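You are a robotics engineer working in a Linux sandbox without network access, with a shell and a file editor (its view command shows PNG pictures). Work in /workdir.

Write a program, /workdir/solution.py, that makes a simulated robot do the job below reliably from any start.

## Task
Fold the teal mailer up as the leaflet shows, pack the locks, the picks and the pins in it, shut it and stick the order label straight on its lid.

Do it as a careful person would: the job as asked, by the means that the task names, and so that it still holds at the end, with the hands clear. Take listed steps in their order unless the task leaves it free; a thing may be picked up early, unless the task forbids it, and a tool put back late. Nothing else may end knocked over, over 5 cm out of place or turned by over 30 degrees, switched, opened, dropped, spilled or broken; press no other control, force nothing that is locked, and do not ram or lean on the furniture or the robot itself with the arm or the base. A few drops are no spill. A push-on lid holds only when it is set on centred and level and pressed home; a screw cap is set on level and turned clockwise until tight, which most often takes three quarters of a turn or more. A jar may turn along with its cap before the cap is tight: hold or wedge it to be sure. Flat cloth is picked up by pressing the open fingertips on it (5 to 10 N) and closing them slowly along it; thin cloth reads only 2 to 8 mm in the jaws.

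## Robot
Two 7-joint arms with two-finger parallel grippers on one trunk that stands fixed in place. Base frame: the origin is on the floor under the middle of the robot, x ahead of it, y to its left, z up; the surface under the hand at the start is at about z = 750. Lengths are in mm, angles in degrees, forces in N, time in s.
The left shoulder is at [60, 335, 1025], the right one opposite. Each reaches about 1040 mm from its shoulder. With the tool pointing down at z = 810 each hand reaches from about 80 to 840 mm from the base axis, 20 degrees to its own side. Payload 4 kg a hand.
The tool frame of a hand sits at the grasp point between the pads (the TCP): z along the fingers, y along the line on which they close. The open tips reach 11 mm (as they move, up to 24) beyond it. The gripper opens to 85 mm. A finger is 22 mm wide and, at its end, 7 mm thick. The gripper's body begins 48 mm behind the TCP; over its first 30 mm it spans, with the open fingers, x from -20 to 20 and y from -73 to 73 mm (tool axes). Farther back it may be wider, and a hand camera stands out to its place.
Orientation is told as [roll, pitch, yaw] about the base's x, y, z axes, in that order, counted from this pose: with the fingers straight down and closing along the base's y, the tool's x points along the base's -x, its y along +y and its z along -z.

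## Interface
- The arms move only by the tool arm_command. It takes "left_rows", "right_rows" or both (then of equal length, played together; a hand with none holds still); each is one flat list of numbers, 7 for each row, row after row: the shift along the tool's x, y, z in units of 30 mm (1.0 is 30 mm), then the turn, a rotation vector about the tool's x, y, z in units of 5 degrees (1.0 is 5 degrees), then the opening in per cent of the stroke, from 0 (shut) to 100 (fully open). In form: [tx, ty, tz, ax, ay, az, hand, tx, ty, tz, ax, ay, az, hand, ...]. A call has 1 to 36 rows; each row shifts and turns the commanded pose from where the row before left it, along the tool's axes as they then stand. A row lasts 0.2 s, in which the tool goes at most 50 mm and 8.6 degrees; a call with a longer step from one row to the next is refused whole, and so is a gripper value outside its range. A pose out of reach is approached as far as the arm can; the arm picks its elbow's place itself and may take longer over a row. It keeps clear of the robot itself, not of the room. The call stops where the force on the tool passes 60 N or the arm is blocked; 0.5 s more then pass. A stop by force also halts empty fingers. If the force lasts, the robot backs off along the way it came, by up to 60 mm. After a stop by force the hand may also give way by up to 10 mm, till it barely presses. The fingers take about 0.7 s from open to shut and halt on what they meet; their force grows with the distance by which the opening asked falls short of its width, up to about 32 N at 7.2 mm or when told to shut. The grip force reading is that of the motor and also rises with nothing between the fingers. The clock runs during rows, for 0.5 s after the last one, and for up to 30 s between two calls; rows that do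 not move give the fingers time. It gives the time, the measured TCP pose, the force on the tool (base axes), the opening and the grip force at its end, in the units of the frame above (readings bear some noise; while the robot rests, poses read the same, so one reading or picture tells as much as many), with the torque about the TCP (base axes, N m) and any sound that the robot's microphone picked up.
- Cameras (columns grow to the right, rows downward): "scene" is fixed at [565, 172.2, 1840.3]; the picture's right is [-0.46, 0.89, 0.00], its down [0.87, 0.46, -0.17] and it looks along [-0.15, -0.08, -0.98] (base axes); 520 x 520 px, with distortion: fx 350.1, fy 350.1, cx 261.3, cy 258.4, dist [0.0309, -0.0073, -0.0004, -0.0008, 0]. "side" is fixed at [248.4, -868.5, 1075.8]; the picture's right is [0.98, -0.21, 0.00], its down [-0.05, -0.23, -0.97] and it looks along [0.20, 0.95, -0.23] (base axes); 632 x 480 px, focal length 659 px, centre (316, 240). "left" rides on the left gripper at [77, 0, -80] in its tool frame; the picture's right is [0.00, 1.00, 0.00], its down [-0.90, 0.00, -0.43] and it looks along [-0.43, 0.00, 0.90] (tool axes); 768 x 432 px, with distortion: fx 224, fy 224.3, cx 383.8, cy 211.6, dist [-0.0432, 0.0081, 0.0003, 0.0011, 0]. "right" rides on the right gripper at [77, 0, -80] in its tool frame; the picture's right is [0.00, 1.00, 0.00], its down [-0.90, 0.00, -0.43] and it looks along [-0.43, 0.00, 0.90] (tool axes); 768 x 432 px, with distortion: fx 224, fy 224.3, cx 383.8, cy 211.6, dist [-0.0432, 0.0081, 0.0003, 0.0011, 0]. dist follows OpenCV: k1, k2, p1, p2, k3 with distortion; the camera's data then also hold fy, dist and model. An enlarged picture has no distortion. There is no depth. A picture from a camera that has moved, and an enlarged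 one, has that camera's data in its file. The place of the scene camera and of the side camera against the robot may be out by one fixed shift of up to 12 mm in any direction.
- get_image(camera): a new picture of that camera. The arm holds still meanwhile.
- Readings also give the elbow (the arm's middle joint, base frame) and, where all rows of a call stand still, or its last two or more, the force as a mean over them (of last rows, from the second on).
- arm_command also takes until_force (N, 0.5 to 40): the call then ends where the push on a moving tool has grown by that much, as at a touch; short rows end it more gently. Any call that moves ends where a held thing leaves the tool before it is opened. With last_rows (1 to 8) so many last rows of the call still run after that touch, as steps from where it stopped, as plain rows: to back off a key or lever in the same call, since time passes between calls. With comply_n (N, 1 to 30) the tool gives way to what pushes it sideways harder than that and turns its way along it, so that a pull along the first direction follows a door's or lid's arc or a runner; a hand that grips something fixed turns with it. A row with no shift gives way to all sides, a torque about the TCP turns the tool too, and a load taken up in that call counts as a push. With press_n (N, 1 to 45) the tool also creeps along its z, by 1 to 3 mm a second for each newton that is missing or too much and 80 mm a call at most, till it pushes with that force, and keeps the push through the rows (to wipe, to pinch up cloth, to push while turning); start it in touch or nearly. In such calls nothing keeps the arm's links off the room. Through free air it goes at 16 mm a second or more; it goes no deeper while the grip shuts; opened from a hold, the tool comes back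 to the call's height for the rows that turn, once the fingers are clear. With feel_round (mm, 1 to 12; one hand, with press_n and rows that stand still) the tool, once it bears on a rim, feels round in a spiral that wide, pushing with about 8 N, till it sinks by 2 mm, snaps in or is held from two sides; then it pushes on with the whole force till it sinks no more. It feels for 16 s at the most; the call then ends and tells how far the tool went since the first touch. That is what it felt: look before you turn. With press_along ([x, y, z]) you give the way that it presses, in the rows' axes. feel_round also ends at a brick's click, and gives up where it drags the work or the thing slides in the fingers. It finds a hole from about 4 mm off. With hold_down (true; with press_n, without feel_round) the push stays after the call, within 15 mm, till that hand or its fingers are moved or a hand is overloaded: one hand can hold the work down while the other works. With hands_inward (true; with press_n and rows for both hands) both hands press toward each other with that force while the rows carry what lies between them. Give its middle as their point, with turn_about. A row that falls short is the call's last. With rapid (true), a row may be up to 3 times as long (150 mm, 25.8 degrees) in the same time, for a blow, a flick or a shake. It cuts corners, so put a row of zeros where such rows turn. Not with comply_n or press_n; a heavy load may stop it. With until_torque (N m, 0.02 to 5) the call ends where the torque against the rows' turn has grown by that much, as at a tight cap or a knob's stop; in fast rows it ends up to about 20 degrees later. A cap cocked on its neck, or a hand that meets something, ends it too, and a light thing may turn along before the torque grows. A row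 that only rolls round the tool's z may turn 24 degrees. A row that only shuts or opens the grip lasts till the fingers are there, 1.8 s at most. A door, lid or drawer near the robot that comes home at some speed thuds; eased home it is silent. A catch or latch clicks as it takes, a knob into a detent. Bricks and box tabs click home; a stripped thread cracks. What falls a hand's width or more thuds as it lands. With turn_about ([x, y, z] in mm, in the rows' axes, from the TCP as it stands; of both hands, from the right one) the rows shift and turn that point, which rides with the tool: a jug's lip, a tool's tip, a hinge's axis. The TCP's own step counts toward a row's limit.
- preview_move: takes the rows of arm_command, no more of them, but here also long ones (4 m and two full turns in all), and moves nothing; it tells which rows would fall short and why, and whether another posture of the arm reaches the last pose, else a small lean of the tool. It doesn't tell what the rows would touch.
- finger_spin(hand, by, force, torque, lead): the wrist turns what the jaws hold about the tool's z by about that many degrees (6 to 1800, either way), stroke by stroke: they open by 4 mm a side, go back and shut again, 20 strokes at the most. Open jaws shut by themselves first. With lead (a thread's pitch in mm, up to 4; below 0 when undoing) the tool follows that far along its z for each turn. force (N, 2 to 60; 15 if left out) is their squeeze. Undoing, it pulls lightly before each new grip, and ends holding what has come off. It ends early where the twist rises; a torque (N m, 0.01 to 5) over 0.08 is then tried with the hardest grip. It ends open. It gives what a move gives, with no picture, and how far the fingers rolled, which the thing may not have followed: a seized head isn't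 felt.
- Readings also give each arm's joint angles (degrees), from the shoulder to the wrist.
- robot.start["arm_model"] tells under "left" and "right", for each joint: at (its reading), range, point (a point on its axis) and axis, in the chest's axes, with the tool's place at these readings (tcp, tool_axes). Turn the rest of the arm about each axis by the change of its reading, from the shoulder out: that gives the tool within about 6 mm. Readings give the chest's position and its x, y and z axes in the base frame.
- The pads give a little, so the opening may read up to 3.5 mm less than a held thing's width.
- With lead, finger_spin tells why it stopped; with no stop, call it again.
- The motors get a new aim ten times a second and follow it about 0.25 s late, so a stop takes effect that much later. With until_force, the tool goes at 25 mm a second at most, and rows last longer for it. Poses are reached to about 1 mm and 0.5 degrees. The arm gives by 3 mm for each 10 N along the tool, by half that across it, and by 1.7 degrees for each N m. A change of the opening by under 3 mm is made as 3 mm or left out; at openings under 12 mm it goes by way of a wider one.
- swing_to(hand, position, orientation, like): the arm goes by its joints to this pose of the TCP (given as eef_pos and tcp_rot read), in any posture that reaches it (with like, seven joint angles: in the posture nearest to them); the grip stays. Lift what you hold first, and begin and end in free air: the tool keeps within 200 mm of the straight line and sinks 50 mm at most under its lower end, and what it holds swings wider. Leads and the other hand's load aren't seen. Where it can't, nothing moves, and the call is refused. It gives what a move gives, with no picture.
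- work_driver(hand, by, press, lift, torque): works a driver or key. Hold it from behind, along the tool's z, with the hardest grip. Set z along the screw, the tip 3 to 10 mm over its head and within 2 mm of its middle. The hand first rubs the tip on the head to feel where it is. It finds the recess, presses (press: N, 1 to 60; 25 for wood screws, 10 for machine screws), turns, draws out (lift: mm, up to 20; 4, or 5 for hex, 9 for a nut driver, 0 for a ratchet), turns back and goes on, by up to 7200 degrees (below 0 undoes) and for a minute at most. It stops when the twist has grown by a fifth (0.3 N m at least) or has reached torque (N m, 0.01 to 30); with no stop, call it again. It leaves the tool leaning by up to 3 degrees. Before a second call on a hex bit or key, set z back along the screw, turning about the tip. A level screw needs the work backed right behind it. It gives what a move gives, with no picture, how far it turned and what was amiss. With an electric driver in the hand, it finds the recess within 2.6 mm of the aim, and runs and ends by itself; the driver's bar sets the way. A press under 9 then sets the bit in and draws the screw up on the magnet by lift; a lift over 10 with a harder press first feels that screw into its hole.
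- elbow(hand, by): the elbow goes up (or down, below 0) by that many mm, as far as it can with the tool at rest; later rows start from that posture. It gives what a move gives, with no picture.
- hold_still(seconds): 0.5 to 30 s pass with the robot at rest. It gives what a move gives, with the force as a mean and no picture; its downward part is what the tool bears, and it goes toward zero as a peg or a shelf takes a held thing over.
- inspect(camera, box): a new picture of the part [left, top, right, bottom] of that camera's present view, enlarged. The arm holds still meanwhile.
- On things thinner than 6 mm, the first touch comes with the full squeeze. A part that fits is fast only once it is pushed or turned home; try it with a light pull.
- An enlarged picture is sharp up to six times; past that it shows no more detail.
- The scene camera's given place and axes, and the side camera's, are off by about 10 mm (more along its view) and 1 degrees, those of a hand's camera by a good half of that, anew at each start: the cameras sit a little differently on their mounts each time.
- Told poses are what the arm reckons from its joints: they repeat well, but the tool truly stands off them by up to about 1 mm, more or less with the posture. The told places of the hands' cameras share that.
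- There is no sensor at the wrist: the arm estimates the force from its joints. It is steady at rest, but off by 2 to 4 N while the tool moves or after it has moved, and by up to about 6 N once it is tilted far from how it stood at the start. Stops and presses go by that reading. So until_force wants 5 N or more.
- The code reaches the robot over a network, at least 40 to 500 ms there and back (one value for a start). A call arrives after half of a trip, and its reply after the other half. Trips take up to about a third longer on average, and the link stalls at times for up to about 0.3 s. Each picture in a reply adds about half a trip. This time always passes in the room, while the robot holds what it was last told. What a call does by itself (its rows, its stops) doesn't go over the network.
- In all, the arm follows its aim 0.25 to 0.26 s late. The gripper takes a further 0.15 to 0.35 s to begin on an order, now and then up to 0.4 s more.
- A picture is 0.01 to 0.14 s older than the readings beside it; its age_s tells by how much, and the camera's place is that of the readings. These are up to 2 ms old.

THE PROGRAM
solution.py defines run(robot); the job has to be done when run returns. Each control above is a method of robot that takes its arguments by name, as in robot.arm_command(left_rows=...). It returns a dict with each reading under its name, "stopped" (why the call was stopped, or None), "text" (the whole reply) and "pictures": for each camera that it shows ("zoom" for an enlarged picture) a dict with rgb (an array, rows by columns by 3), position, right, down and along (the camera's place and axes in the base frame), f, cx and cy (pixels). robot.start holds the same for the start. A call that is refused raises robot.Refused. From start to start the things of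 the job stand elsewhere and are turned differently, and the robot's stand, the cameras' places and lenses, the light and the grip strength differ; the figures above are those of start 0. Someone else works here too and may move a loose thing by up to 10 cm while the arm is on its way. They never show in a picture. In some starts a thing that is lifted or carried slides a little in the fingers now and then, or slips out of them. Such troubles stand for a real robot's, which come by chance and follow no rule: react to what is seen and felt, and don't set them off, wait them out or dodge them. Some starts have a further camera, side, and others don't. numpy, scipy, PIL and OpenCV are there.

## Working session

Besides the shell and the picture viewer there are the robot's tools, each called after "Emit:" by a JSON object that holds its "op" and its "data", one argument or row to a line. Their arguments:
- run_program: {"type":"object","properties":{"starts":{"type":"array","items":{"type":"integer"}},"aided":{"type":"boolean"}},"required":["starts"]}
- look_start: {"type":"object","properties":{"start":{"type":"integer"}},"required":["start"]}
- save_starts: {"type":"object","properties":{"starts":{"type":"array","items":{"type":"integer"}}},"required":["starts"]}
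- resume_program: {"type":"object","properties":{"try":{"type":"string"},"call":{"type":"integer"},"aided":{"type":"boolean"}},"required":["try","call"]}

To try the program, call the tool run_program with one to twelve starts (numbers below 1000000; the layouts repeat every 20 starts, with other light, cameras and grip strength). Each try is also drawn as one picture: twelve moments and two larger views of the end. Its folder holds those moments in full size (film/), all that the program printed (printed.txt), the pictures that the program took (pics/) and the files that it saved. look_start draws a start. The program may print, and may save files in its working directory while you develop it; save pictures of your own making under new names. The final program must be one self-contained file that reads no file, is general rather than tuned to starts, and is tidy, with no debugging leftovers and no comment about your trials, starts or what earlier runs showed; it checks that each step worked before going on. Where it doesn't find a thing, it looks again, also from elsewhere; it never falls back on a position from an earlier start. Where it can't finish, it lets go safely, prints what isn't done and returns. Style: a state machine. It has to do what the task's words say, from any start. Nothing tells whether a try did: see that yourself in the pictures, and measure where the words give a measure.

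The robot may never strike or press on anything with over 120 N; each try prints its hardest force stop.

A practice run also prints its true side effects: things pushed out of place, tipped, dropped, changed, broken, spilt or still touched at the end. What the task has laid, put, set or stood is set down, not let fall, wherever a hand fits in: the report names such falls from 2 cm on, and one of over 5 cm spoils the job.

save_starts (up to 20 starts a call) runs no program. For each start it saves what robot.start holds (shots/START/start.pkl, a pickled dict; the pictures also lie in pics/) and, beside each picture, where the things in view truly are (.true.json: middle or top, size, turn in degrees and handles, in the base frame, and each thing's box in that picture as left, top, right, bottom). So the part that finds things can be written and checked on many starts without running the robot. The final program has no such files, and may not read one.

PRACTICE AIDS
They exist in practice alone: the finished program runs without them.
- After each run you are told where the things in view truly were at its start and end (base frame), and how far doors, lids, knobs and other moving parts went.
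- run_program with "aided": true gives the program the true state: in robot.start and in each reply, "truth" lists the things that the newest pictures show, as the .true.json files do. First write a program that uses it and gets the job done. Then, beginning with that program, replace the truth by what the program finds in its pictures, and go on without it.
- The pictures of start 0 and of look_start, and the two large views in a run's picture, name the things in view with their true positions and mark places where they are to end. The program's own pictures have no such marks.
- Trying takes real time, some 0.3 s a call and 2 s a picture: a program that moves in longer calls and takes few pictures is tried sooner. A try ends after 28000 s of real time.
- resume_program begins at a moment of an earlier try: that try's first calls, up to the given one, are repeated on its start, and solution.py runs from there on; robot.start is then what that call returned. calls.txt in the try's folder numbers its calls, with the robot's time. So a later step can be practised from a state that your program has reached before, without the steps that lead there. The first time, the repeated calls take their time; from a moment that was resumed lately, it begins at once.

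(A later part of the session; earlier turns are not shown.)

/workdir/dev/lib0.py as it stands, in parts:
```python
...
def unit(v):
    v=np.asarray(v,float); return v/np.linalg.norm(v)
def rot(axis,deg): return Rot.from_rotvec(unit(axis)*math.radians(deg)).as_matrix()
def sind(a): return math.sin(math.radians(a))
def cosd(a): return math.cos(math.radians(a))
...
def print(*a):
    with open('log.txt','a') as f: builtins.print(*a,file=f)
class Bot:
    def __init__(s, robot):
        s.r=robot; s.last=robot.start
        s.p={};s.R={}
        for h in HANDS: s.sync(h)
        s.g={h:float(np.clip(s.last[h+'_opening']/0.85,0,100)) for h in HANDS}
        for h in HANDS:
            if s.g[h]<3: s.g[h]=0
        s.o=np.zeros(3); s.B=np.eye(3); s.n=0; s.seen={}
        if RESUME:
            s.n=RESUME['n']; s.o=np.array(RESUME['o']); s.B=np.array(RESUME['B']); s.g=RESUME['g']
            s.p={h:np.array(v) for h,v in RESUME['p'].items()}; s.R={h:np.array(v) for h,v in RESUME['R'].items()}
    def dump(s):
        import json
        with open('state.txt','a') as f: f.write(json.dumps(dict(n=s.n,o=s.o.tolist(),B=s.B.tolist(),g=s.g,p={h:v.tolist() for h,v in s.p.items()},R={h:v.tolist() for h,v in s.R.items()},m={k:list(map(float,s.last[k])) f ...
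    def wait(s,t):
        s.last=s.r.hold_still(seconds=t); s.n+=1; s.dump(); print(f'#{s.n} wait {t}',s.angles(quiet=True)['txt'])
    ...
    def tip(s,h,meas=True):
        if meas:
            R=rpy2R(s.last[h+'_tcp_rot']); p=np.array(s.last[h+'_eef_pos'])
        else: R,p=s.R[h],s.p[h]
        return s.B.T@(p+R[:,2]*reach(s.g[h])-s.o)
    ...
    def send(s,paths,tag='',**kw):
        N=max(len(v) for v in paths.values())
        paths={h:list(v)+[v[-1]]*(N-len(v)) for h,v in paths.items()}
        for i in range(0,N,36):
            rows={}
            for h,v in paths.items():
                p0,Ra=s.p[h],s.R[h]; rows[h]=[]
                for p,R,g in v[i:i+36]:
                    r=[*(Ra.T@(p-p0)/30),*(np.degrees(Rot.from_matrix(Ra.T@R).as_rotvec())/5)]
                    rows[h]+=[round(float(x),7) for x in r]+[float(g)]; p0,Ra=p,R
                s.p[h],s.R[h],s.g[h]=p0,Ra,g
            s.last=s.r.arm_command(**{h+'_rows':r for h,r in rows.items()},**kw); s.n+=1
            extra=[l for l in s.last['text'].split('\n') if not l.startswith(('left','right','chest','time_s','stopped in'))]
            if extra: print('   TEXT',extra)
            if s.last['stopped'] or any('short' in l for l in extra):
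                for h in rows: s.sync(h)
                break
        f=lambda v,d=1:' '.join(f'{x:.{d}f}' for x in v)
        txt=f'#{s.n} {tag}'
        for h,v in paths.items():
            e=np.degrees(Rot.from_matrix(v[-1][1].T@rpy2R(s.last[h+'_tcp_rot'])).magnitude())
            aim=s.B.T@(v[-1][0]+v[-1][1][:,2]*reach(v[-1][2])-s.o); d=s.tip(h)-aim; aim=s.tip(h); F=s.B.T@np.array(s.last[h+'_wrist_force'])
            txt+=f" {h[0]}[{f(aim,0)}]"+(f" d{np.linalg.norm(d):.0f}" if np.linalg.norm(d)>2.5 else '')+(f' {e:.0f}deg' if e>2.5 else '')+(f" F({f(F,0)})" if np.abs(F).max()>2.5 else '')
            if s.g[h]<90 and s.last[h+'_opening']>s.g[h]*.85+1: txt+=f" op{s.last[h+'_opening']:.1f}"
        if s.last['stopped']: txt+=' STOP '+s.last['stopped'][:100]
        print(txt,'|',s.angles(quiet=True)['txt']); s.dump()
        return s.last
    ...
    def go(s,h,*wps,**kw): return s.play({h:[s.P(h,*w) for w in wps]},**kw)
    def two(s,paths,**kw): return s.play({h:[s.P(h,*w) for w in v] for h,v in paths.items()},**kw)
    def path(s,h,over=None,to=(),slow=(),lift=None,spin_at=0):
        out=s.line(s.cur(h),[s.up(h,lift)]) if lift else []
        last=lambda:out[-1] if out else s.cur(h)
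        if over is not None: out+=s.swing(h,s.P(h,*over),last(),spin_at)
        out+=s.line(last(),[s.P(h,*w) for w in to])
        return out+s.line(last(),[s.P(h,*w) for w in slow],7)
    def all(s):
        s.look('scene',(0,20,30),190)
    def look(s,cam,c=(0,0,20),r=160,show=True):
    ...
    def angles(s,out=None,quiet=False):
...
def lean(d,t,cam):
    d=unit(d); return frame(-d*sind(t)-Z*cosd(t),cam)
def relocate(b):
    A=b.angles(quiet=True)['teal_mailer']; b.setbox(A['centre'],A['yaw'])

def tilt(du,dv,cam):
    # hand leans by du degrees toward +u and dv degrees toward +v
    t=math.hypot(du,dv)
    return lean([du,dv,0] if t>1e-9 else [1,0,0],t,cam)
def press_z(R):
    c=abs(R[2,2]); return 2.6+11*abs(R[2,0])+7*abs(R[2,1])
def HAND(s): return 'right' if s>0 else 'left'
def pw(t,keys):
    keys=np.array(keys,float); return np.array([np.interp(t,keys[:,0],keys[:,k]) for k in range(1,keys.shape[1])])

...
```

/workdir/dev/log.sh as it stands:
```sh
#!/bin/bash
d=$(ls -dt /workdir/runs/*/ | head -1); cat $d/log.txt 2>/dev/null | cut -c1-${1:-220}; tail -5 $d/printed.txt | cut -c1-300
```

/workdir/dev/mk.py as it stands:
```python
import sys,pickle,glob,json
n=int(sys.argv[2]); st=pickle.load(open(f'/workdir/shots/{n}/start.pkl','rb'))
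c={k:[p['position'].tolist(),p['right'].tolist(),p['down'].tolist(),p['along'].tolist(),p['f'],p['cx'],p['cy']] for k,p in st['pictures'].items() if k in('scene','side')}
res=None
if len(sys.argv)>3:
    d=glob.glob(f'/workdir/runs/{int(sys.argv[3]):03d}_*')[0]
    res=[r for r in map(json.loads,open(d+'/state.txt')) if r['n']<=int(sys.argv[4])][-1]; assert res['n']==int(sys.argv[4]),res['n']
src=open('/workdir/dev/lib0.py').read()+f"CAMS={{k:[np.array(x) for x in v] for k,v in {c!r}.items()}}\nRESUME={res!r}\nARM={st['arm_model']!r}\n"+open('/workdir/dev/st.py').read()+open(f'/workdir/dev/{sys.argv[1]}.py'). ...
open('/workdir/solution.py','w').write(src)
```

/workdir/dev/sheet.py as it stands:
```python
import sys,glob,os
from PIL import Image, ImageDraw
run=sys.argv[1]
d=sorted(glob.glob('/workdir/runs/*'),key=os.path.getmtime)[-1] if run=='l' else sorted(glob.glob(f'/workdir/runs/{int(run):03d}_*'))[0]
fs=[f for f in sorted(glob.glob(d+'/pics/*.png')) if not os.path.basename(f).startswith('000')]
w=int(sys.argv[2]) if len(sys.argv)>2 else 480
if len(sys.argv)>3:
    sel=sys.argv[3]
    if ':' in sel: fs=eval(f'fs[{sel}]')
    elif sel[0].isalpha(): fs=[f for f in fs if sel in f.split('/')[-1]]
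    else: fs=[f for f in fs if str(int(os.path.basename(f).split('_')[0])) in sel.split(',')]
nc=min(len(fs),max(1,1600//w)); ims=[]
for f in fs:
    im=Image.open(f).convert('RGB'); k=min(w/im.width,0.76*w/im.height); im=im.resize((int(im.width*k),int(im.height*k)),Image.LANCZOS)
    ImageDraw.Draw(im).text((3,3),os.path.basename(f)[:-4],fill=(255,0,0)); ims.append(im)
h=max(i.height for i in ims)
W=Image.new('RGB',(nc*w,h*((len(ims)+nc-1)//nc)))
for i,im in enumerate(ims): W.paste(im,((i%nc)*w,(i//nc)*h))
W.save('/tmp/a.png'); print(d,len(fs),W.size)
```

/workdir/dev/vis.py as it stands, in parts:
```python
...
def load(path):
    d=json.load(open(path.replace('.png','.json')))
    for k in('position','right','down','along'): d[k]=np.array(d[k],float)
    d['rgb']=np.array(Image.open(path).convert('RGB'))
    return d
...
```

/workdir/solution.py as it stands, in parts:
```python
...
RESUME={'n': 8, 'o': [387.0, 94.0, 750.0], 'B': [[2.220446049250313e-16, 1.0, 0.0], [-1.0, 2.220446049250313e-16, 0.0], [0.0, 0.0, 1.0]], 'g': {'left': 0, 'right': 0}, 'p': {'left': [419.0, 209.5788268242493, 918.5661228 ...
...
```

View /workdir/runs/002_start0/pics/008_right.png

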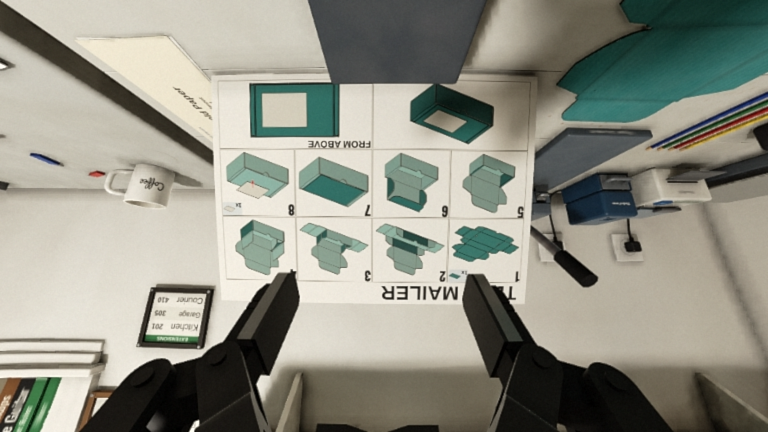

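```bash
cd /workdir; cp dev/st.py dev/st_old.py; cat > dev/st.py <<'E'
def R_(b,h): return b.B.T@b.R[h]
def front(b,top=152):
    RL=tilt(-40,0,[-1,0,0]); RR=tilt(0,1,[0,-1,0]); z=press_z(RL)
    b.send({'left':b.path('left',([-150,0,200],RL)),'right':b.path('right',([60,-120,200],RR))})
    b.send({'left':b.path('left',None,[([30,-5,20],RL)],[([30,-5,z],RL,0,[0,0,-35])]),
            'right':b.path('right',None,[([22,-124,25],RR)],[([22,-124,0],RR,0,[0,0,-2])])})
    F=13
    b.two({'left':[([30,-5,z],RL,0,[0,0,-35]),([30,-5,z],RL,0,[0,-F,-35])],'right':[([22,-117.5,0],RR,0,[0,0,-2])]+[([22,-62.5-55*cosd(a)-1.4*sind(a),53*sind(a)],RR,0,[0,F,pw(a,[(0,-2),(3,4),(20,2),(45,-3)])[0]]) for a in range(0,46,3)]},step=4,tag='lift')
    b.two({'left':[([30,-5,z],RL,0,[0,0,-15]),([30,-5,20],RL),([0,32,20],RL),([0,32,z],RL),([0,32,z],RL,0,[0,-3,-30])],'right':[([22,-125,38],RR),([22,-125,5],RR)]},step=10)
    def at(a):
        if a<=90: return ([22,-51.5-11-1.4-55*cosd(a),max(5,55*sind(a)-15)],RR,0)
        f=pw(a,[(90,3),(134,4),(144,14),(160,14)])[0]
        return ([22,-51.5-11-1.4*sind(a)-42*cosd(a),1.4-1.4*cosd(a)+42*sind(a)],RR,0,[0,f*sind(a),f*cosd(a)])
    b.go('right',*[at(a) for a in (*range(15,136,8),*np.linspace(135,top,7)[1:])],step=10,tag='over')
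    b.wait(5)
    b.go('right',*[at(a) for a in range(top-10,64,-10)],([22,-110,90],RR,0),step=14)
    b.go('left',([0,32,20],RL,0),([-100,32,150],RL,0))
GAM=45
def lidgrip(wall,back,push=None,g=0,out=0):
    Q=rot([1,0,0],-back); R=Q@tilt(-GAM,0,[1,0,0])
    return (np.array([0,51.5+55.5*cosd(wall),1.35+55.5*sind(wall)])+Q@[-68,0,58]-R[:,2]*out,R,g,push)
def back(b):
    H=tilt(20,0,[1,0,0]); hp=np.array([-15,0,press_z(H)])
    n=unit([-0.33,0.944,0]); RL=lean(n,-1,n); e=np.array([-97,194.5,0])
    b.send({'left':b.path('left',(e+n*18+Z*120,RL),[(e+n*18+Z*20,RL)],[(e+n*18,RL,0,[0,0,-3])]),'right':b.path('right',(hp+Z*100,H),[(hp+Z*15,H)],[(hp,H,0,[0,0,-30])],lift=100)})
    F=9
    def arc(a): return ([-97,107+87.5*cosd(a)+1.4*sind(a),85*sind(a)]+n*11,RL,0,-n*F+Z*pw(a,[(0,-3),(3,1),(20,0),(45,-3)])[0])
    b.two({'left':[(e+n*11,RL,0,[0,0,-3])]+[arc(a) for a in (*range(0,21,2),*range(23,42,3))],'right':[(hp,H,0,[0,0,-30]),(hp,H,0,n*F-Z*30)]},step=5,tag='lift')
    b.two({'left':[([-100,v,z],tilt(-ln,0,n)) for v,z,ln in ((174,59,3),(162,64,7),(148,68,12),(133,70,16),(118,70,20),(98,68,20))],'right':[(hp,H,0,[0,3,-30])]},step=10)
    G=lidgrip(0,0)[1]
    b.go('left',([-104,150,72],tilt(-20,0,n)),([-110,180,90],tilt(-20,0,n)),([-115,180,130],tilt(-20,0,n)),step=25)
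    b.send({'left':b.path('left',([-150,140,120],G,100),[([-150,140,110],G,100),([-84,140,42],G,100)])})
    b.go('left',([-76,122,50],G,70),([-68,110,59],G,30),*[lidgrip(0,0)]*3,step=25,tag='grip')
    def held(t): return lidgrip(t,pw(t,[(0,0),(60,0),(135,28)])[0],[0,*pw(t,[(0,0,1),(45,-2,1),(70,-3,-8),(90,-4,-12),(110,-3,-12),(135,-1,-12)])])
    b.go('left',*[held(t) for t in range(10,81,10)],step=10,tag='up')
    b.go('right',(hp+[0,0,20],H),(hp+[60,-10,130],H))
    b.go('left',*[held(t) for t in (90,100,110,117,123,129,133)],step=10,tag='over')
    b.wait(3)
    b.go('left',*[lidgrip(t,k,[0,0,-10]) for t,k in ((120,34),(105,42),(88,52))],step=10,tag='back')
def unlid(b):
    b.go('left',lidgrip(88,52),lidgrip(75,52),lidgrip(72,52,None,40),lidgrip(72,52,None,70),lidgrip(72,52,None,70,90),step=25,tag='unlid')
def relid(b,back=40):
    b.send({'left':b.path('left',lidgrip(70,45,None,100,110),[lidgrip(70,45,None,100,10)],lift=120)})
    b.go('left',lidgrip(78,25,None,60,4),lidgrip(88,5,None,25),lidgrip(88,0,None,16),*[lidgrip(88,0)]*3,step=15,tag='relid')
    b.go('left',lidgrip(88,back,[0,-1,-10]),tag='lean')
def hold(b,s,lean_=12):
    h=HAND(s); R=tilt(lean_*s,0,[s,0,0]); u=45*s
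    b.send({h:b.path(h,([u+20*s,-56,110],R,45),[([u,-56,20],R,45)],[([u,-53,20],R,25),([u,-51.5,20],R,0),([u,-51.5,20],R,0),([u,-51.5,20],R,0),([u,-51.5,20],R,0,[0,0,-4])],lift=110)},tag='hold')
    return lambda F:([u,-51.5,20],R,0,F)
def release(b,s):
    h=HAND(s); R=R_(b,h); u=45*s
    b.go(h,([u,-51.5,20],R,0),([u,-53,20],R,30),([u,-54,20],R,45),([u,-54,20],R,45),([u+20*s,-54,110],R,45),tag='release')
def ear(b,s,f,wall,top,a0=0):
    # f=-1 front, +1 back
    h=HAND(s); R=tilt(40*s,0,[-s,0,0])
    up=np.array([0,f*cosd(wall),sind(wall)]); nn=np.array([0,-f*sind(wall),cosd(wall)]); o=np.array([s,0,0.])
    base=np.array([85*s,51.5*f,1.35])+up*18
    def at(a):
        out=o*sind(a)-nn*cosd(a); rho=1.35+11*abs(out@R[:,0])+7*abs(out@R[:,1])
        return (base+32*(o*cosd(a)+nn*sind(a))+out*rho,R)
    p=at(a0)[0]+[4*s,f*16,0]
    b.send({h:b.path(h,(p+[75*s,0,90],R),[(p,R)],lift=110)})
    b.go(h,*[at(a) for a in np.linspace(a0,top,14)],step=12,tag='ear')
    b.wait(3)
    b.go(h,*[at(a) for a in np.linspace(top,75,5)[1:]],(at(75)[0]+[25*s,0,30],R),step=20)
def fear(b,s,top=158,a0=-25):
    h=HAND(s); R=tilt(5*s,0,[s,0,0])
    def at(a):
        out=np.array([s*sind(a),-cosd(a),0]); rho=1.35+11*abs(out[0])+3.5*abs(out[1])
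        c=np.array([85*s,-51.5,22])+32*np.array([s*cosd(a),sind(a),0])+out*rho
        op=pw(a,[(-90,45),(120,45),(top,0)])[0]; op=max(op,c[1]-3.5+52.85)
        return (c-[0,op/2+3.5,0],R,op/.85)
    p=at(a0)[0]+[0,-16,0]; g=at(a0)[2]
    b.send({h:b.path(h,(p+[0,0,85],R,g),[(p,R,g)],lift=110)})
    b.go(h,*[at(a) for a in (*np.linspace(a0,120,9),*np.linspace(120,top,7)[1:])],step=14,tag='fear')
    b.wait(3)
    b.go(h,*[at(a) for a in (140,120,100,80)],(at(80)[0]+[5*s,0,75],R,g),step=20)
def side(b,s,holder):
    h=HAND(s); o=HAND(-s); RL=tilt(-s,0,[-s,0,0]); V=-25; F=6
    b.send({h:b.path(h,([222*s,V,110],RL),[([222*s,V,20],RL)],[([222*s,V,0],RL,0,[0,0,-3])],lift=110)})
    def arc(a): return ([s*(147+57.5*cosd(a)+1.4*sind(a)+11),V,55*sind(a)],RL,0,[-s*F,0,pw(a,[(0,-3),(3,1),(20,0),(45,-2)])[0]])
    b.two({h:[([215.5*s,V,0],RL,0,[0,0,-3])]+[arc(a) for a in range(0,43,3)],o:[holder([0,0,-8]),holder([s*F,0,-10])]},step=4,tag='lift')
    b.two({h:[([u*s,V,z],RL) for u,z in ((190,38),(178,39),(166,39),(154,39))],o:[holder([0,0,-8])]},step=10)
    G=tilt(0,0,[0,1,0]); V=-12
    b.send({h:b.path(h,None,[([205*s,-25,42],RL),([205*s,-25,80],RL)])})
    b.send({h:b.path(h,([175*s,V,80],G,75),[([175*s,V,80],G,75),([175*s,V,26],G,75)],[([160*s,V,26],G,45),([149*s,V,26],G,15),([148*s,V,26],G,0),([148*s,V,26],G,0),([148*s,V,26],G,0)])},tag='grip')
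    def held(t): return ([s*(88+55.4*cosd(t)+pw(t,[(0,4.6),(90,0)])[0]),V,1.35+55.4*sind(t)+pw(t,[(0,24.6),(90,26)])[0]],G)
    b.go(h,*[held(t) for t in range(10,91,10)],step=10,tag='outer')
    b.go(h,(held(70)[0],G,0),(held(60)[0],G,50),(held(55)[0],G,70),([125*s,V,115],G,70),step=25)
def roll(b,s,V=-12,look=False):
    h=HAND(s)
    def jaw(lean_,op,u,z):
        R=tilt(s*lean_,0,[0,1,0]); across=np.array([-s*cosd(lean_),0,sind(lean_)])
        return (np.array([s*u,V,z])+across*op/2,R,op/0.85)
    b.send({h:b.path(h,jaw(0,45,215,125),[jaw(30,45,215,100),jaw(30,45,205,50)],lift=125)})
    for seg in ([(30,45,150,48),(30,45,120,47),(30,45,92,46),(20,42,91,40),(10,40,91,34),(0,38,91,28)],[(0,25,92,26),(0,15,91,25)],[(0,9,89.4,25),(0,9,89.4,25)],[(0,0,85.3,25),(0,0,85.3,25),(0,0,85.3,25)]):
        b.go(h,*[jaw(*k) for k in seg],step=9,tag=str(seg[-1]))
        if look: b.look('side',(s*80,0,50),100,show=False)
E
cat > dev/e7.py <<'E'
def run(robot):
    b=Bot(robot); b.all(); relocate(b); front(b); b.all(); relocate(b); back(b); b.all(); b.look('side',(0,30,80),170); relocate(b)
    ear(b,1,1,88,158); fear(b,1); b.all(); relocate(b)
    hr=hold(b,1); unlid(b); b.all(); relocate(b)
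    ear(b,-1,1,68,160); fear(b,-1); b.all(); relocate(b)
    side(b,-1,hr); b.all(); relocate(b)
    relid(b); release(b,1); b.all(); relocate(b)
    side(b,1,lambda F:lidgrip(88,40,F)); b.all(); relocate(b); roll(b,1,look=True); b.all()
E
python3 dev/mk.py e7 0
```

```text
(no output)
```

Emit:
{"op": "run_program", "data": {
  "starts": [0],
  "aided": true
}}

```text
start 0: the program ran to its end; ended at 217 s after 75 calls; force stops 0; side effects: none; picture: runs/027_start0/film.png
truly, at the start (base frame, mm): teal mailer middle [387.0, 94.0, 751.0], turned -90.0 degrees; locks middle [470.0, 456.0, 767.0], turned -99.0 degrees; teal mailer inside top [391.0, 94.0, 753.0], turned -90.0 degrees; picks middle [333.0, 484.0, 767.0], turned -97.0 degrees; pins middle [401.0, 470.0, 767.0], turned -106.0 degrees; order label middle [396.0, -253.0, 825.0], turned -89.0 degrees; goods board middle [401.0, 470.0, 754.0], turned -102.0 degrees; teal mailer right outer wall middle [387.0, -22.0, 751.0], turned to -0.0 degrees (shut 90.0, open 0.0); parcel middle [592.0, 620.0, 785.0], turned -90.0 degrees; teal mailer right front ear middle [310.0, -13.0, 751.0], turned to -0.0 degrees (shut 90.0, open 0.0); teal mailer right wall top middle [387.0, -53.0, 751.0], turned to -0.0 degrees (shut 90.0, open 0.0); teal mailer front wall middle [308.0, 94.0, 751.0], turned to 0.0 degrees (shut 90.0, open 0.0); teal mailer right back ear middle [465.0, -13.0, 751.0], turned to 0.0 degrees (shut 90.0, open 0.0); teal mailer back wall middle [466.0, 94.0, 751.0], turned to -0.0 degrees (shut 90.0, open 0.0); teal mailer right inner wall middle [387.0, -83.0, 751.0], turned to -0.0 degrees (shut 90.0, open 0.0); label cassette middle [620.0, 420.0, 774.0],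 turned -90.0 degrees
truly, at the end (base frame, mm): teal mailer middle [350.0, 187.0, 752.0], turned -109.0 degrees; locks middle [470.0, 456.0, 767.0], turned -99.0 degrees; teal mailer inside top [353.0, 186.0, 753.0], turned -109.0 degrees; picks middle [333.0, 484.0, 767.0], turned -97.0 degrees; pins middle [401.0, 470.0, 767.0], turned -106.0 degrees; order label middle [396.0, -253.0, 825.0], turned -89.0 degrees; teal mailer right outer wall middle [313.0, 77.0, 752.0], turned to 0.7 degrees (shut 90.0, open 0.0); teal mailer right front ear middle [255.0, 108.0, 776.0], turned to -25.4 degrees (shut 90.0, open 0.0); teal mailer right wall top middle [303.0, 48.0, 752.0], turned to 3.2 degrees (shut 90.0, open 0.0); teal mailer front wall middle [297.0, 205.0, 778.0], turned to 82.0 degrees (shut 90.0, open 0.0); teal mailer right back ear middle [387.0, 61.0, 761.0], turned to -2.3 degrees (shut 90.0, open 0.0); teal mailer right inner wall middle [293.0, 19.0, 755.0], turned to -0.0 degrees (shut 90.0, open 0.0); teal mailer back wall middle [422.0, 162.0, 763.0], turned to 23.5 degrees (shut 90.0, open 0.0); teal mailer lid middle [490.0, 139.0, 792.0], turned to -1.8 degrees (shut 90.0, open 0.0); teal mailer right lid wing middle [460.0, 47.0, 792.0], turned to 0.0 degrees (shut 90.0, open 0.0); teal mailer left lid wing middle [522.0, 231.0, 792.0], turned to 0.0 degrees (shut 90.0, open 0.0)
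truly, parts that move: teal mailer right outer wall turns from 90 (shut) to 0 (open) degrees: -0 at the start, -0 to 5.7 on the way, 0.7 at the end; teal mailer right front ear turns from 90 (shut) to 0 (open) degrees: -0 at the start, -52 to -0 on the way, -25.4 at the end; teal mailer right wall top turns from 90 (shut) to 0 (open) degrees: -0 at the start, -0 to 3.4 on the way, 3.2 at the end; teal mailer front wall turns from 90 (shut) to 0 (open) degrees: 0 at the start, 0 to 153 on the way, 82 at the end; teal mailer right back ear turns from 90 (shut) to 0 (open) degrees: 0 at the start, -26.2 to 1.8 on the way, -2.3 at the end; teal mailer back wall turns from 90 (shut) to 0 (open) degrees: -0 at the start, -0 to 79.3 on the way, 23.5 at the end; teal mailer right inner wall turns from 90 (shut) to 0 (open) degrees: -0 at the start, -0.4 to 0.7 on the way, -0 at the end; teal mailer left inner wall turns from 90 (shut) to 0 (open) degrees: -0 at the start, -0 to -0 on the way, -0 at the end
```

```bash
cd /workdir; dev/log.sh; python3 dev/sheet.py l 400 1:
```

```text
#1    box(387,94,751) -90deg
#2  l[-150 -0 200] r[60 -120 200] | box(0,0,1) -0deg
#3  l[29 -7 9] d16 F(-4 3 42) r[23 -124 -0] | 
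#4 lift l[29 -7 9] d19 F(-5 13 43) r[23 -102 39] d8 F(3 -14 6) | front=44
#5  l[-0 32 9] d15 F(3 5 35) r[22 -126 6] | front=18
#6 over r[22 -28 25] d11 F(0 -10 16) | Lfront_ear=-26 Rfront_ear=-26 front=147
#7 wait 5 Lfront_ear=-52 Rfront_ear=-52 front=153
#8  r[23 -111 91] | Lfront_ear=-26 Rfront_ear=-26 front=89
#9  l[-100 32 150] | box(-0,-1,2) -0deg
#11  l[-102 211 -0] F(-1 -0 5) r[-12 -3 6] d19 F(3 -4 31) | box(0,0,1) -0deg
#12 lift l[-100 185 56] d8 F(-3 10 6) r[-12 -3 6] d17 F(6 -14 32) | Llid_wing=12 back=1 lid=36
#13  l[-100 98 68] F(-1 3 2) r[-12 -3 6] d18 F(2 -7 31) | back=10 lid=94
#14  l[-114 180 130] | Llid_wing=1 back=0
#15  l[-84 139 42] | box(-1,0,1) -0deg lid=44
#16 grip l[-68 107 60] F(1 2 4) op3.2 | Llid_wing=0 back=4 lid=86
#17 up l[-68 68 110] d3 F(3 5 -2) op3.2 | Llid_wing=-1 back=79 lid=4
#18  r[45 -11 137] | Llid_wing=0 back=45 box(-2,-28,7) -0deg tilt 6 lid=32
#19 over l[-68 39 88] op2.9 | back=35 box(-2,-82,4) -0deg tilt 2 lid=25
#20 wait 3 
#21 back l[-68 99 87] F(1 -1 4) op2.9 | back=33 box(-1,-47,49) -0deg tilt 15 lid=20
#24  r[122 77 20] | Llid_wing=-1 Rback_ear=-26 box(-2,1,39) -0deg tilt 10 lid=15
#25 ear r[60 29 20] F(0 -4 1) | Llid_wing=0 Rback_ear=-8 Rinner=1 Router=2 Rwall_top=1 box(-35,-9,36) -10deg tilt 16 lid=18
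#26 wait 3 
#27  r[130 25 52] | box(-35,-10,37) -10deg tilt 16
#28  r[111 -115 23] | Router=1
#29 fear r[59 -44 23] STOP stopped in row 16 (right hand): the held thing left the tool; the commanded pose is now the measured | Llid_wing=2 Rback_ear=2 Rfront_ear=-25 Rinner=0 Router=6 Rwall_top=3 box(-47,-8,19) -14deg
#30 wait 3 box(-47,-9,20) -14deg tilt 9 lid=5
#31  r[108 -48 98] | back=34 box(-47,-8,20) -14deg tilt 9
#33 hold r[46 -51 19] op3.2 | back=33 box(1,-1,19) 1deg tilt 9 lid=6
#34 unlid l[-126 159 125] d9 | Llid_wing=0 Rback_ear=-2 Router=3 back=35 box(3,-0,13) 0deg tilt 6 front=86
#36  l[-117 80 10] d7 F(-4 1 6) | Lback_ear=-10 back=9 box(5,-1,10) -1deg tilt 6 front=85
#37 ear l[-51 36 21] d9 F(2 -2 4) | Lback_ear=-1 back=20 box(0,0,11) 0deg tilt 6 front=84
#38 wait 3 
#39  l[-124 27 55] d9 | 
#40  l[-103 -121 91] d69 F(2 -0 4) | Rback_ear=1
#41 fear l[-52 -48 90] d69 | 
#42 wait 3 
#43  l[-102 -53 166] d69 | 
#45  l[-215 -31 67] d68 | 
#46 lift l[-192 -31 104] d69 r[44 -51 16] op2.9 | box(1,0,9) 0deg tilt 5 front=85
#47  l[-148 -30 107] d68 r[47 -52 16] op2.9 | box(3,-0,9) 0deg tilt 5
#48  l[-200 -30 148] d68 | 
#49 grip l[-142 -16 95] d69 | box(4,-0,9) 0deg tilt 5
#50 outer l[-82 -16 151] d69 | 
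#51  l[-119 -17 183] d69 | 
#53  l[-70 112 168] d69 | box(0,0,9) 0deg tilt 5
#54 relid l[-63 49 183] d69 F(1 1 4) | 
#55 lean l[-62 85 165] d68 | 
#56 release r[65 -54 111] | Lback_ear=0 Rback_ear=-2 box(2,0,20) 0deg tilt 20 front=82
#58  r[223 -25 -1] | back=21 box(0,0,20) 0deg tilt 20
#59 lift r[198 -24 37] l[-59 85 165] d69 F(-1 1 3) | Rback_ear=-4 back=23 box(-15,2,23) -2deg tilt 22
#60  r[154 -25 39] l[-63 85 166] d69 | box(-57,11,23) -5deg tilt 22 lid=-2
#61  r[205 -24 81] | box(-57,11,22) -5deg tilt 22
#62 grip r[148 -12 26] | Rback_ear=-2 Router=1 back=24 box(-57,7,2) -5deg
#63 outer r[88 -11 83] | 
#64  r[126 -12 115] | 
#66  r[186 -12 61] | box(0,0,2) 0deg
#67 (0, 38, 91, 28) r[72 -12 28] | 
#69 (0, 15, 91, 25) r[83 -11 25] | 
#71 (0, 9, 89.4, 25) r[85 -12 24] | 
#73 (0, 0, 85.3, 25) r[85 -12 25] | 
/workdir/runs/027_start0 14 (1600, 1216)
```

View /tmp/a.png

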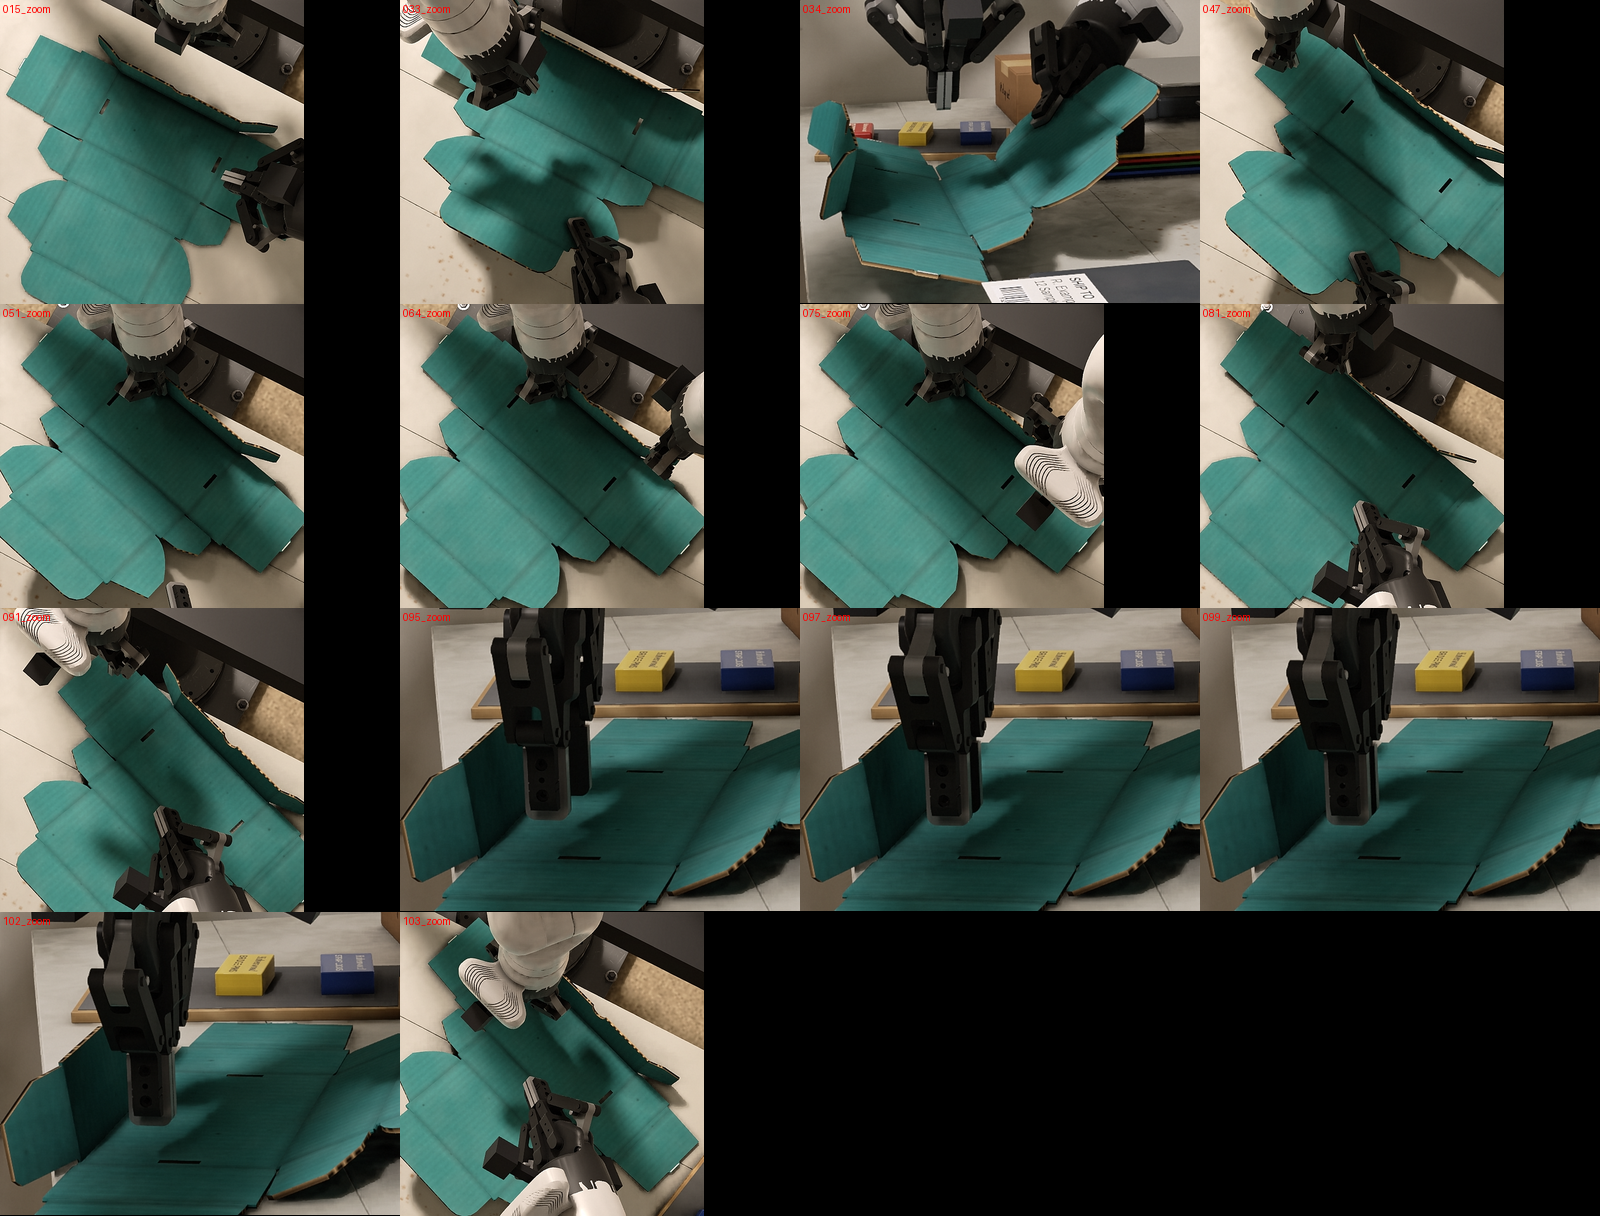

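```bash
cd /workdir; python3 - <<'E'
s=open('dev/st.py').read()
s=s.replace("GAM=45\n","GAM=45\nLID=[58.]\ndef need(b,**kw):\n    A=b.angles(quiet=True)\n    for k,(lo,hi) in kw.items():\n        if k in A and not lo<=A[k]<=hi: b.look('side',(0,30,60),170); raise SystemExit(f'{k}={A[k]}')\n")
s=s.replace("Q@[-68,0,58]","Q@[-68,0,LID[0]]")
s=s.replace("H=tilt(20,0,[1,0,0]); hp=np.array([-15,0,press_z(H)])","H=tilt(10,0,[1,0,0]); hp=np.array([-15,-1,press_z(H)])")
a=s.index("    def held(t): return lidgrip"); e=s.index("def unlid")
s=s[:a]+'''    b.go('left',lidgrip(0,0,[0,0,-22]),step=4,tag='seat'); LID[0]=b.tip('left')[2]-1.35; print('LID',LID)
    def held(t): return lidgrip(t,pw(t,[(0,0),(30,0),(90,25),(135,28)])[0],[0,*pw(t,[(0,0,1),(45,-2,1),(70,-3,-8),(90,-4,-18),(110,-1,-18),(135,2,-15)])])
    b.go('left',*[held(t) for t in range(10,91,10)],step=10,tag='up')
    b.go('right',(hp+[0,0,20],H),(hp+[60,-10,130],H)); need(b,back=(82,98))
    b.go('left',*[held(t) for t in (100,110,117,123,129,133)],step=10,tag='over'); need(b,back=(122,140))
    b.wait(3)
    b.go('left',*[lidgrip(t,k,[0,0,-16]) for t,k in ((120,34),(105,42),(88,52))],step=10,tag='back'); need(b,back=(82,94))
'''+s[e:]
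s=s.replace("""    b.go('left',lidgrip(88,back,[0,-1,-10]),tag='lean')""","""    b.go('left',lidgrip(88,0,[0,-1,-18]),step=4,tag='seat'); LID[0]=b.tip('left')[2]-56.8; print('LID',LID)
    b.go('left',lidgrip(88,back,[0,-1,-16]),tag='lean')""")
s=s.replace("def relid(b,back=40):\n","def relid(b,back=40):\n    LID[0]=58\n")
s=s.replace("holder([0,0,-8])","holder([0,0,-14])").replace("holder([s*F,0,-10])","holder([s*F,0,-14])")
open('dev/st.py','w').write(s)
s=open('dev/lib0.py').read()
s=s.replace("        if s.last['stopped']: txt+=","            if np.linalg.norm(d)>6+np.linalg.norm(F): print(s.last['text'])\n        if s.last['stopped']: txt+=")
s=s.replace("s.n=RESUME['n'];","s.n=RESUME['n']; LID[0]=RESUME.get('lid',58);").replace("dict(n=s.n,","dict(n=s.n,lid=float(LID[0]),")
open('dev/lib0.py','w').write(s)
E
cat > dev/e7.py <<'E'
def run(robot):
    b=Bot(robot); b.all(); relocate(b); back(b); b.all(); b.look('side',(0,30,80),170)
    ear(b,1,1,88,158); need(b,back=(80,94)); fear(b,1); b.all(); need(b,back=(80,94),Rfront_ear=(70,110),Rback_ear=(70,110)); relocate(b)
    hr=hold(b,1); unlid(b); b.all(); relocate(b)
    ear(b,-1,1,68,160); fear(b,-1); b.all(); need(b,Lfront_ear=(70,110),Lback_ear=(70,110)); relocate(b)
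    side(b,-1,hr); b.all(); need(b,Louter=(30,70)); relocate(b)
    relid(b); release(b,1); b.all(); need(b,back=(80,94))
    side(b,1,lambda F:lidgrip(88,40,F)); b.all(); need(b,back=(80,94),Router=(30,70)); relocate(b); roll(b,1,look=True); b.all()
E
python3 dev/mk.py e7 0 27 9; python3 -c "
import pickle;m=pickle.load(open('shots/0/start.pkl','rb'))['arm_model'];print(m['left']['range'])"; sed -n 34,41p runs/027_start0/calls.txt
```

```text
[[-175.0, 175.0], [-126.0, 126.0], [-175.0, 175.0], [2.0, 145.0], [-175.0, 175.0], [-117.0, 117.0], [-175.0, 175.0]]
34 109.1 s arm_command
35 109.5 s inspect
36 112.9 s arm_command
37 116.8 s arm_command
38 120.6 s hold_still
39 122.7 s arm_command
40 128.1 s arm_command
41 132.2 s arm_command
```

Emit:
{"op": "resume_program", "data": {
  "try": "027_start0",
  "call": 9,
  "aided": true
}}

```text
start 0: the program crashed; ended at 105 s after 25 calls; force stops 0; side effects: order box lid is still touched; order box left dust is still touched; picture: runs/028_start0/film.png
truly, at the start (base frame, mm): teal mailer middle [387.0, 94.0, 751.0], turned -90.0 degrees; locks middle [470.0, 456.0, 767.0], turned -99.0 degrees; teal mailer inside top [391.0, 94.0, 753.0], turned -90.0 degrees; picks middle [333.0, 484.0, 767.0], turned -97.0 degrees; pins middle [401.0, 470.0, 767.0], turned -106.0 degrees; order label middle [396.0, -253.0, 825.0], turned -89.0 degrees; goods board middle [401.0, 470.0, 754.0], turned -102.0 degrees; teal mailer right outer wall middle [387.0, -22.0, 751.0], turned to -0.0 degrees (shut 90.0, open 0.0); parcel middle [592.0, 620.0, 785.0], turned -90.0 degrees; teal mailer right front ear middle [310.0, -13.0, 751.0], turned to -0.0 degrees (shut 90.0, open 0.0); teal mailer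 right wall top middle [387.0, -53.0, 751.0], turned to -0.0 degrees (shut 90.0, open 0.0); teal mailer front wall middle [308.0, 94.0, 751.0], turned to 0.0 degrees (shut 90.0, open 0.0); teal mailer right back ear middle [465.0, -13.0, 751.0], turned to 0.0 degrees (shut 90.0, open 0.0); teal mailer back wall middle [466.0, 94.0, 751.0], turned to -0.0 degrees (shut 90.0, open 0.0); teal mailer right inner wall middle [387.0, -83.0, 751.0], turned to -0.0 degrees (shut 90.0, open 0.0); label cassette middle [620.0, 420.0, 774.0], turned -90.0 degrees
truly, at the end (base frame, mm): teal mailer middle [384.0, 97.0, 752.0], turned -90.0 degrees; locks middle [470.0, 456.0, 767.0], turned -99.0 degrees; teal mailer inside top [388.0, 97.0, 753.0], turned -90.0 degrees; picks middle [333.0, 484.0, 767.0], turned -97.0 degrees; pins middle [401.0, 470.0, 767.0], turned -106.0 degrees; order label middle [396.0, -253.0, 825.0], turned -89.0 degrees; teal mailer left lid wing middle [480.0, 194.0, 837.0], turned to 0.4 degrees (shut 90.0, open 0.0); teal mailer lid middle [479.0, 97.0, 836.0], turned to -49.3 degrees (shut 90.0, open 0.0); teal mailer right front ear middle [336.0, -10.0, 778.0], turned to 9.8 degrees (shut 90.0, open 0.0); teal mailer left back ear middle [438.0, 204.0, 778.0], turned to -0.9 degrees (shut 90.0, open 0.0); teal mailer tuck flap middle [538.0, 97.0, 880.0], turned to -0.0 degrees (shut 90.0, open 0.0); teal mailer right back ear middle [415.0, 11.0, 779.0], turned to 87.9 degrees (shut 90.0, open 0.0); teal mailer back wall middle [438.0, 97.0, 779.0], turned to 86.2 degrees (shut 90.0, open 0.0); teal mailer right outer wall middle [384.0, -19.0, 752.0], turned to -0.0 degrees (shut 90.0, open 0.0); teal mailer right wall top middle [384.0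, -50.0, 752.0], turned to 1.3 degrees (shut 90.0, open 0.0); teal mailer right inner wall middle [384.0, -80.0, 753.0], turned to 0.6 degrees (shut 90.0, open 0.0)
truly, parts that move: teal mailer right outer wall turns from 90 (shut) to 0 (open) degrees: -0 at the start, -7 to -0 on the way, -0 at the end; teal mailer right front ear turns from 90 (shut) to 0 (open) degrees: -0 at the start, -52 to 34.8 on the way, 9.8 at the end; teal mailer right wall top turns from 90 (shut) to 0 (open) degrees: -0 at the start, -0 to 5.8 on the way, 1.3 at the end; teal mailer front wall turns from 90 (shut) to 0 (open) degrees: 0 at the start, 0 to 153 on the way, 101.7 at the end; teal mailer right back ear turns from 90 (shut) to 0 (open) degrees: 0 at the start, -0.9 to 153.3 on the way, 87.9 at the end; teal mailer back wall turns from 90 (shut) to 0 (open) degrees: -0 at the start, -0 to 135 on the way, 86.2 at the end; teal mailer right inner wall turns from 90 (shut) to 0 (open) degrees: -0 at the start, -0 to 0.6 on the way, 0.6 at the end; teal mailer left inner wall turns from 90 (shut) to 0 (open) degrees: -0 at the start, -0 to -0 on the way, -0 at the end
Rfront_ear=9.8
```

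```bash
cd /workdir; dev/log.sh | tail -n +6; python3 dev/sheet.py l 400 -8:
```

```text
#15  l[-84 140 41] | lid=47
#16 grip l[-68 107 59] F(1 0 3) op3.2 | Llid_wing=0 back=2 box(-1,0,1) -0deg lid=87
#17 seat l[-68 107 57] d8 F(2 1 21) op3.2 | back=0 lid=90
LID [np.float64(55.352619993217125)]
#18 up l[-68 75 106] d9 F(-0 6 18) op2.9 | back=90 lid=-25
#19  r[46 -12 135] | back=91 lid=-26
#20 over l[-68 39 89] d5 F(1 -2 13) op3.2 | back=134 lid=-73
#21 wait 3 Lback_ear=-1 back=135 lid=-74
#22 back l[-68 97 89] d7 F(1 1 12) op3.2 | Llid_wing=1 Rback_ear=-1 back=90 box(-1,0,2) -0deg lid=-53
#25  r[121 77 20] | back=89
#26 ear r[60 29 21] | Rback_ear=153 Rlid_wing=-5 back=87 box(-1,0,2) 1deg lid=-50
#27 wait 3 Llid_wing=0
#28  r[129 24 51] | Rback_ear=88 Rlid_wing=-1 box(-1,-1,2) -0deg lid=-51
#29  r[111 -115 23] | back=88 lid=-52
#30 fear r[79 -53 23] d22 F(32 -16 13) | Llid_wing=8 Rfront_ear=33 Router=-7 Rwall_top=6 box(-29,6,4) -8deg tilt 2 front=104 lid=-55
#31 wait 3 Rfront_ear=35 Router=-6 Rwall_top=5 box(-29,6,4) -8deg tilt 1 front=102
#32  r[108 -48 98] | Llid_wing=0 Rfront_ear=10 Rinner=1 Router=0 Rwall_top=1 back=86 box(-3,-2,2) -0deg lid=-49
Rfront_ear=9.8
/workdir/runs/028_start0 5 (1600, 608)
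```

View /tmp/a.png

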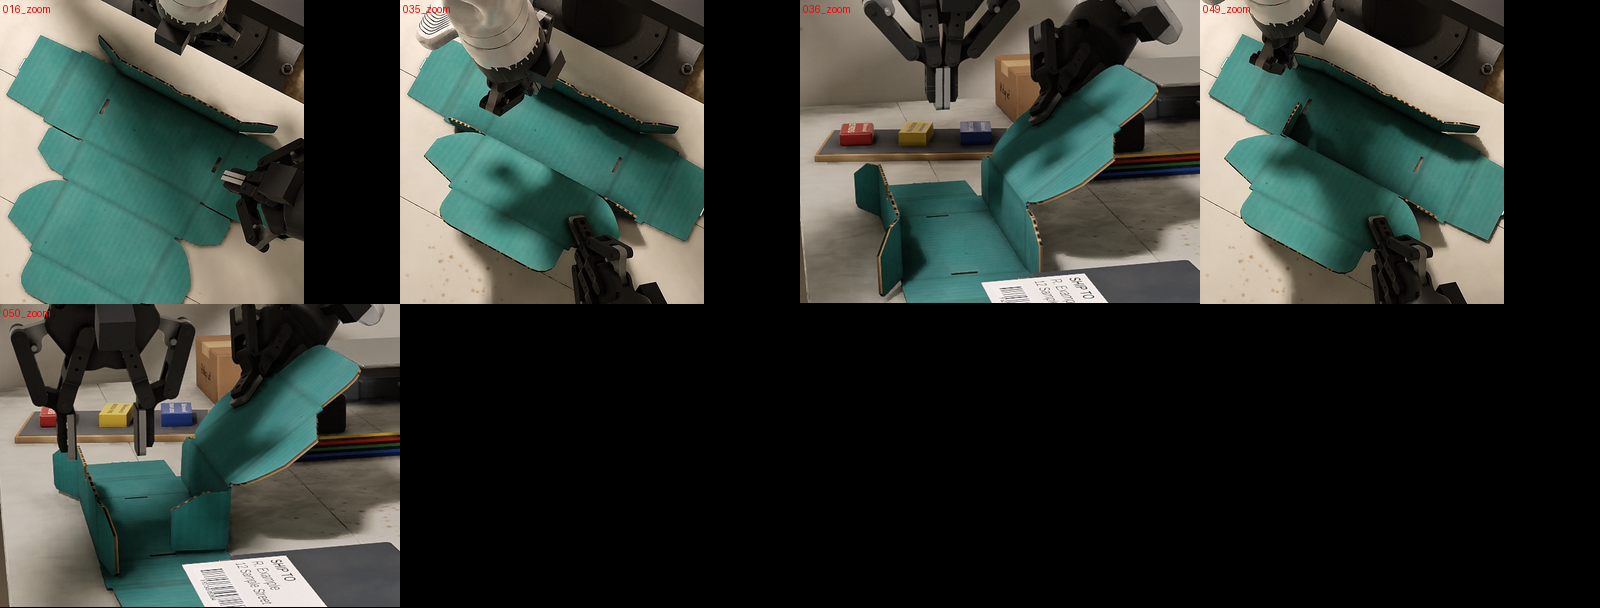

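```bash
cd /workdir; python3 - <<'E'
s=open('dev/st.py').read()
a=s.index("def ear("); e=s.index("def side(")
s=s[:a]+'''def ear(b,s,f,wall,top,a0=0):
    # f=-1 front, +1 back
    h=HAND(s); ln=40 if f>0 else 20; R=tilt(ln*s,0,[-s,0,0] if f>0 else [s,0,0])
    up=np.array([0,f*cosd(wall),sind(wall)]); nn=np.array([0,-f*sind(wall),cosd(wall)]); o=np.array([s,0,0.])
    base=np.array([85*s,51.5*f,1.35])+up*(5+11*sind(ln))
    def at(a):
        out=o*sind(a)-nn*cosd(a); rho=1.35+11*abs(out@R[:,0])+7*abs(out@R[:,1])
        p=base+33*(o*cosd(a)+nn*sind(a))+out*rho; p[2]=max(p[2],6+11*sind(ln))
        return (p,R)
    p=at(a0)[0]+[4*s,f*16,0]
    b.send({h:b.path(h,(p-R[:,2]*110,R),[(p,R)],lift=110)})
    b.go(h,*[at(a) for a in np.linspace(a0,top,14)],step=12,tag='ear')
    b.wait(3)
    b.go(h,*[at(a) for a in np.linspace(top,75,5)[1:]],(at(75)[0]-R[:,2]*60,R),step=20)
'''+s[e:]
open('dev/st.py','w').write(s)
E
cat > dev/e7.py <<'E'
def run(robot):
    b=Bot(robot); b.all()
    ear(b,1,-1,88,158,-25); b.all(); need(b,back=(80,94),Rfront_ear=(70,110),Rback_ear=(70,110)); relocate(b)
    hr=hold(b,1); unlid(b); b.all(); relocate(b)
    ear(b,-1,1,68,160); ear(b,-1,-1,90,158,-25); b.all(); need(b,Lfront_ear=(70,110),Lback_ear=(70,110)); relocate(b)
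    side(b,-1,hr); b.all(); need(b,Louter=(30,70)); relocate(b)
    relid(b); release(b,1); b.all(); need(b,back=(80,94))
    side(b,1,lambda F:lidgrip(88,40,F)); b.all(); need(b,back=(80,94),Router=(30,70)); relocate(b); roll(b,1,look=True); b.all()
E
python3 dev/mk.py e7 0 28 28
```

```text
(no output)
```

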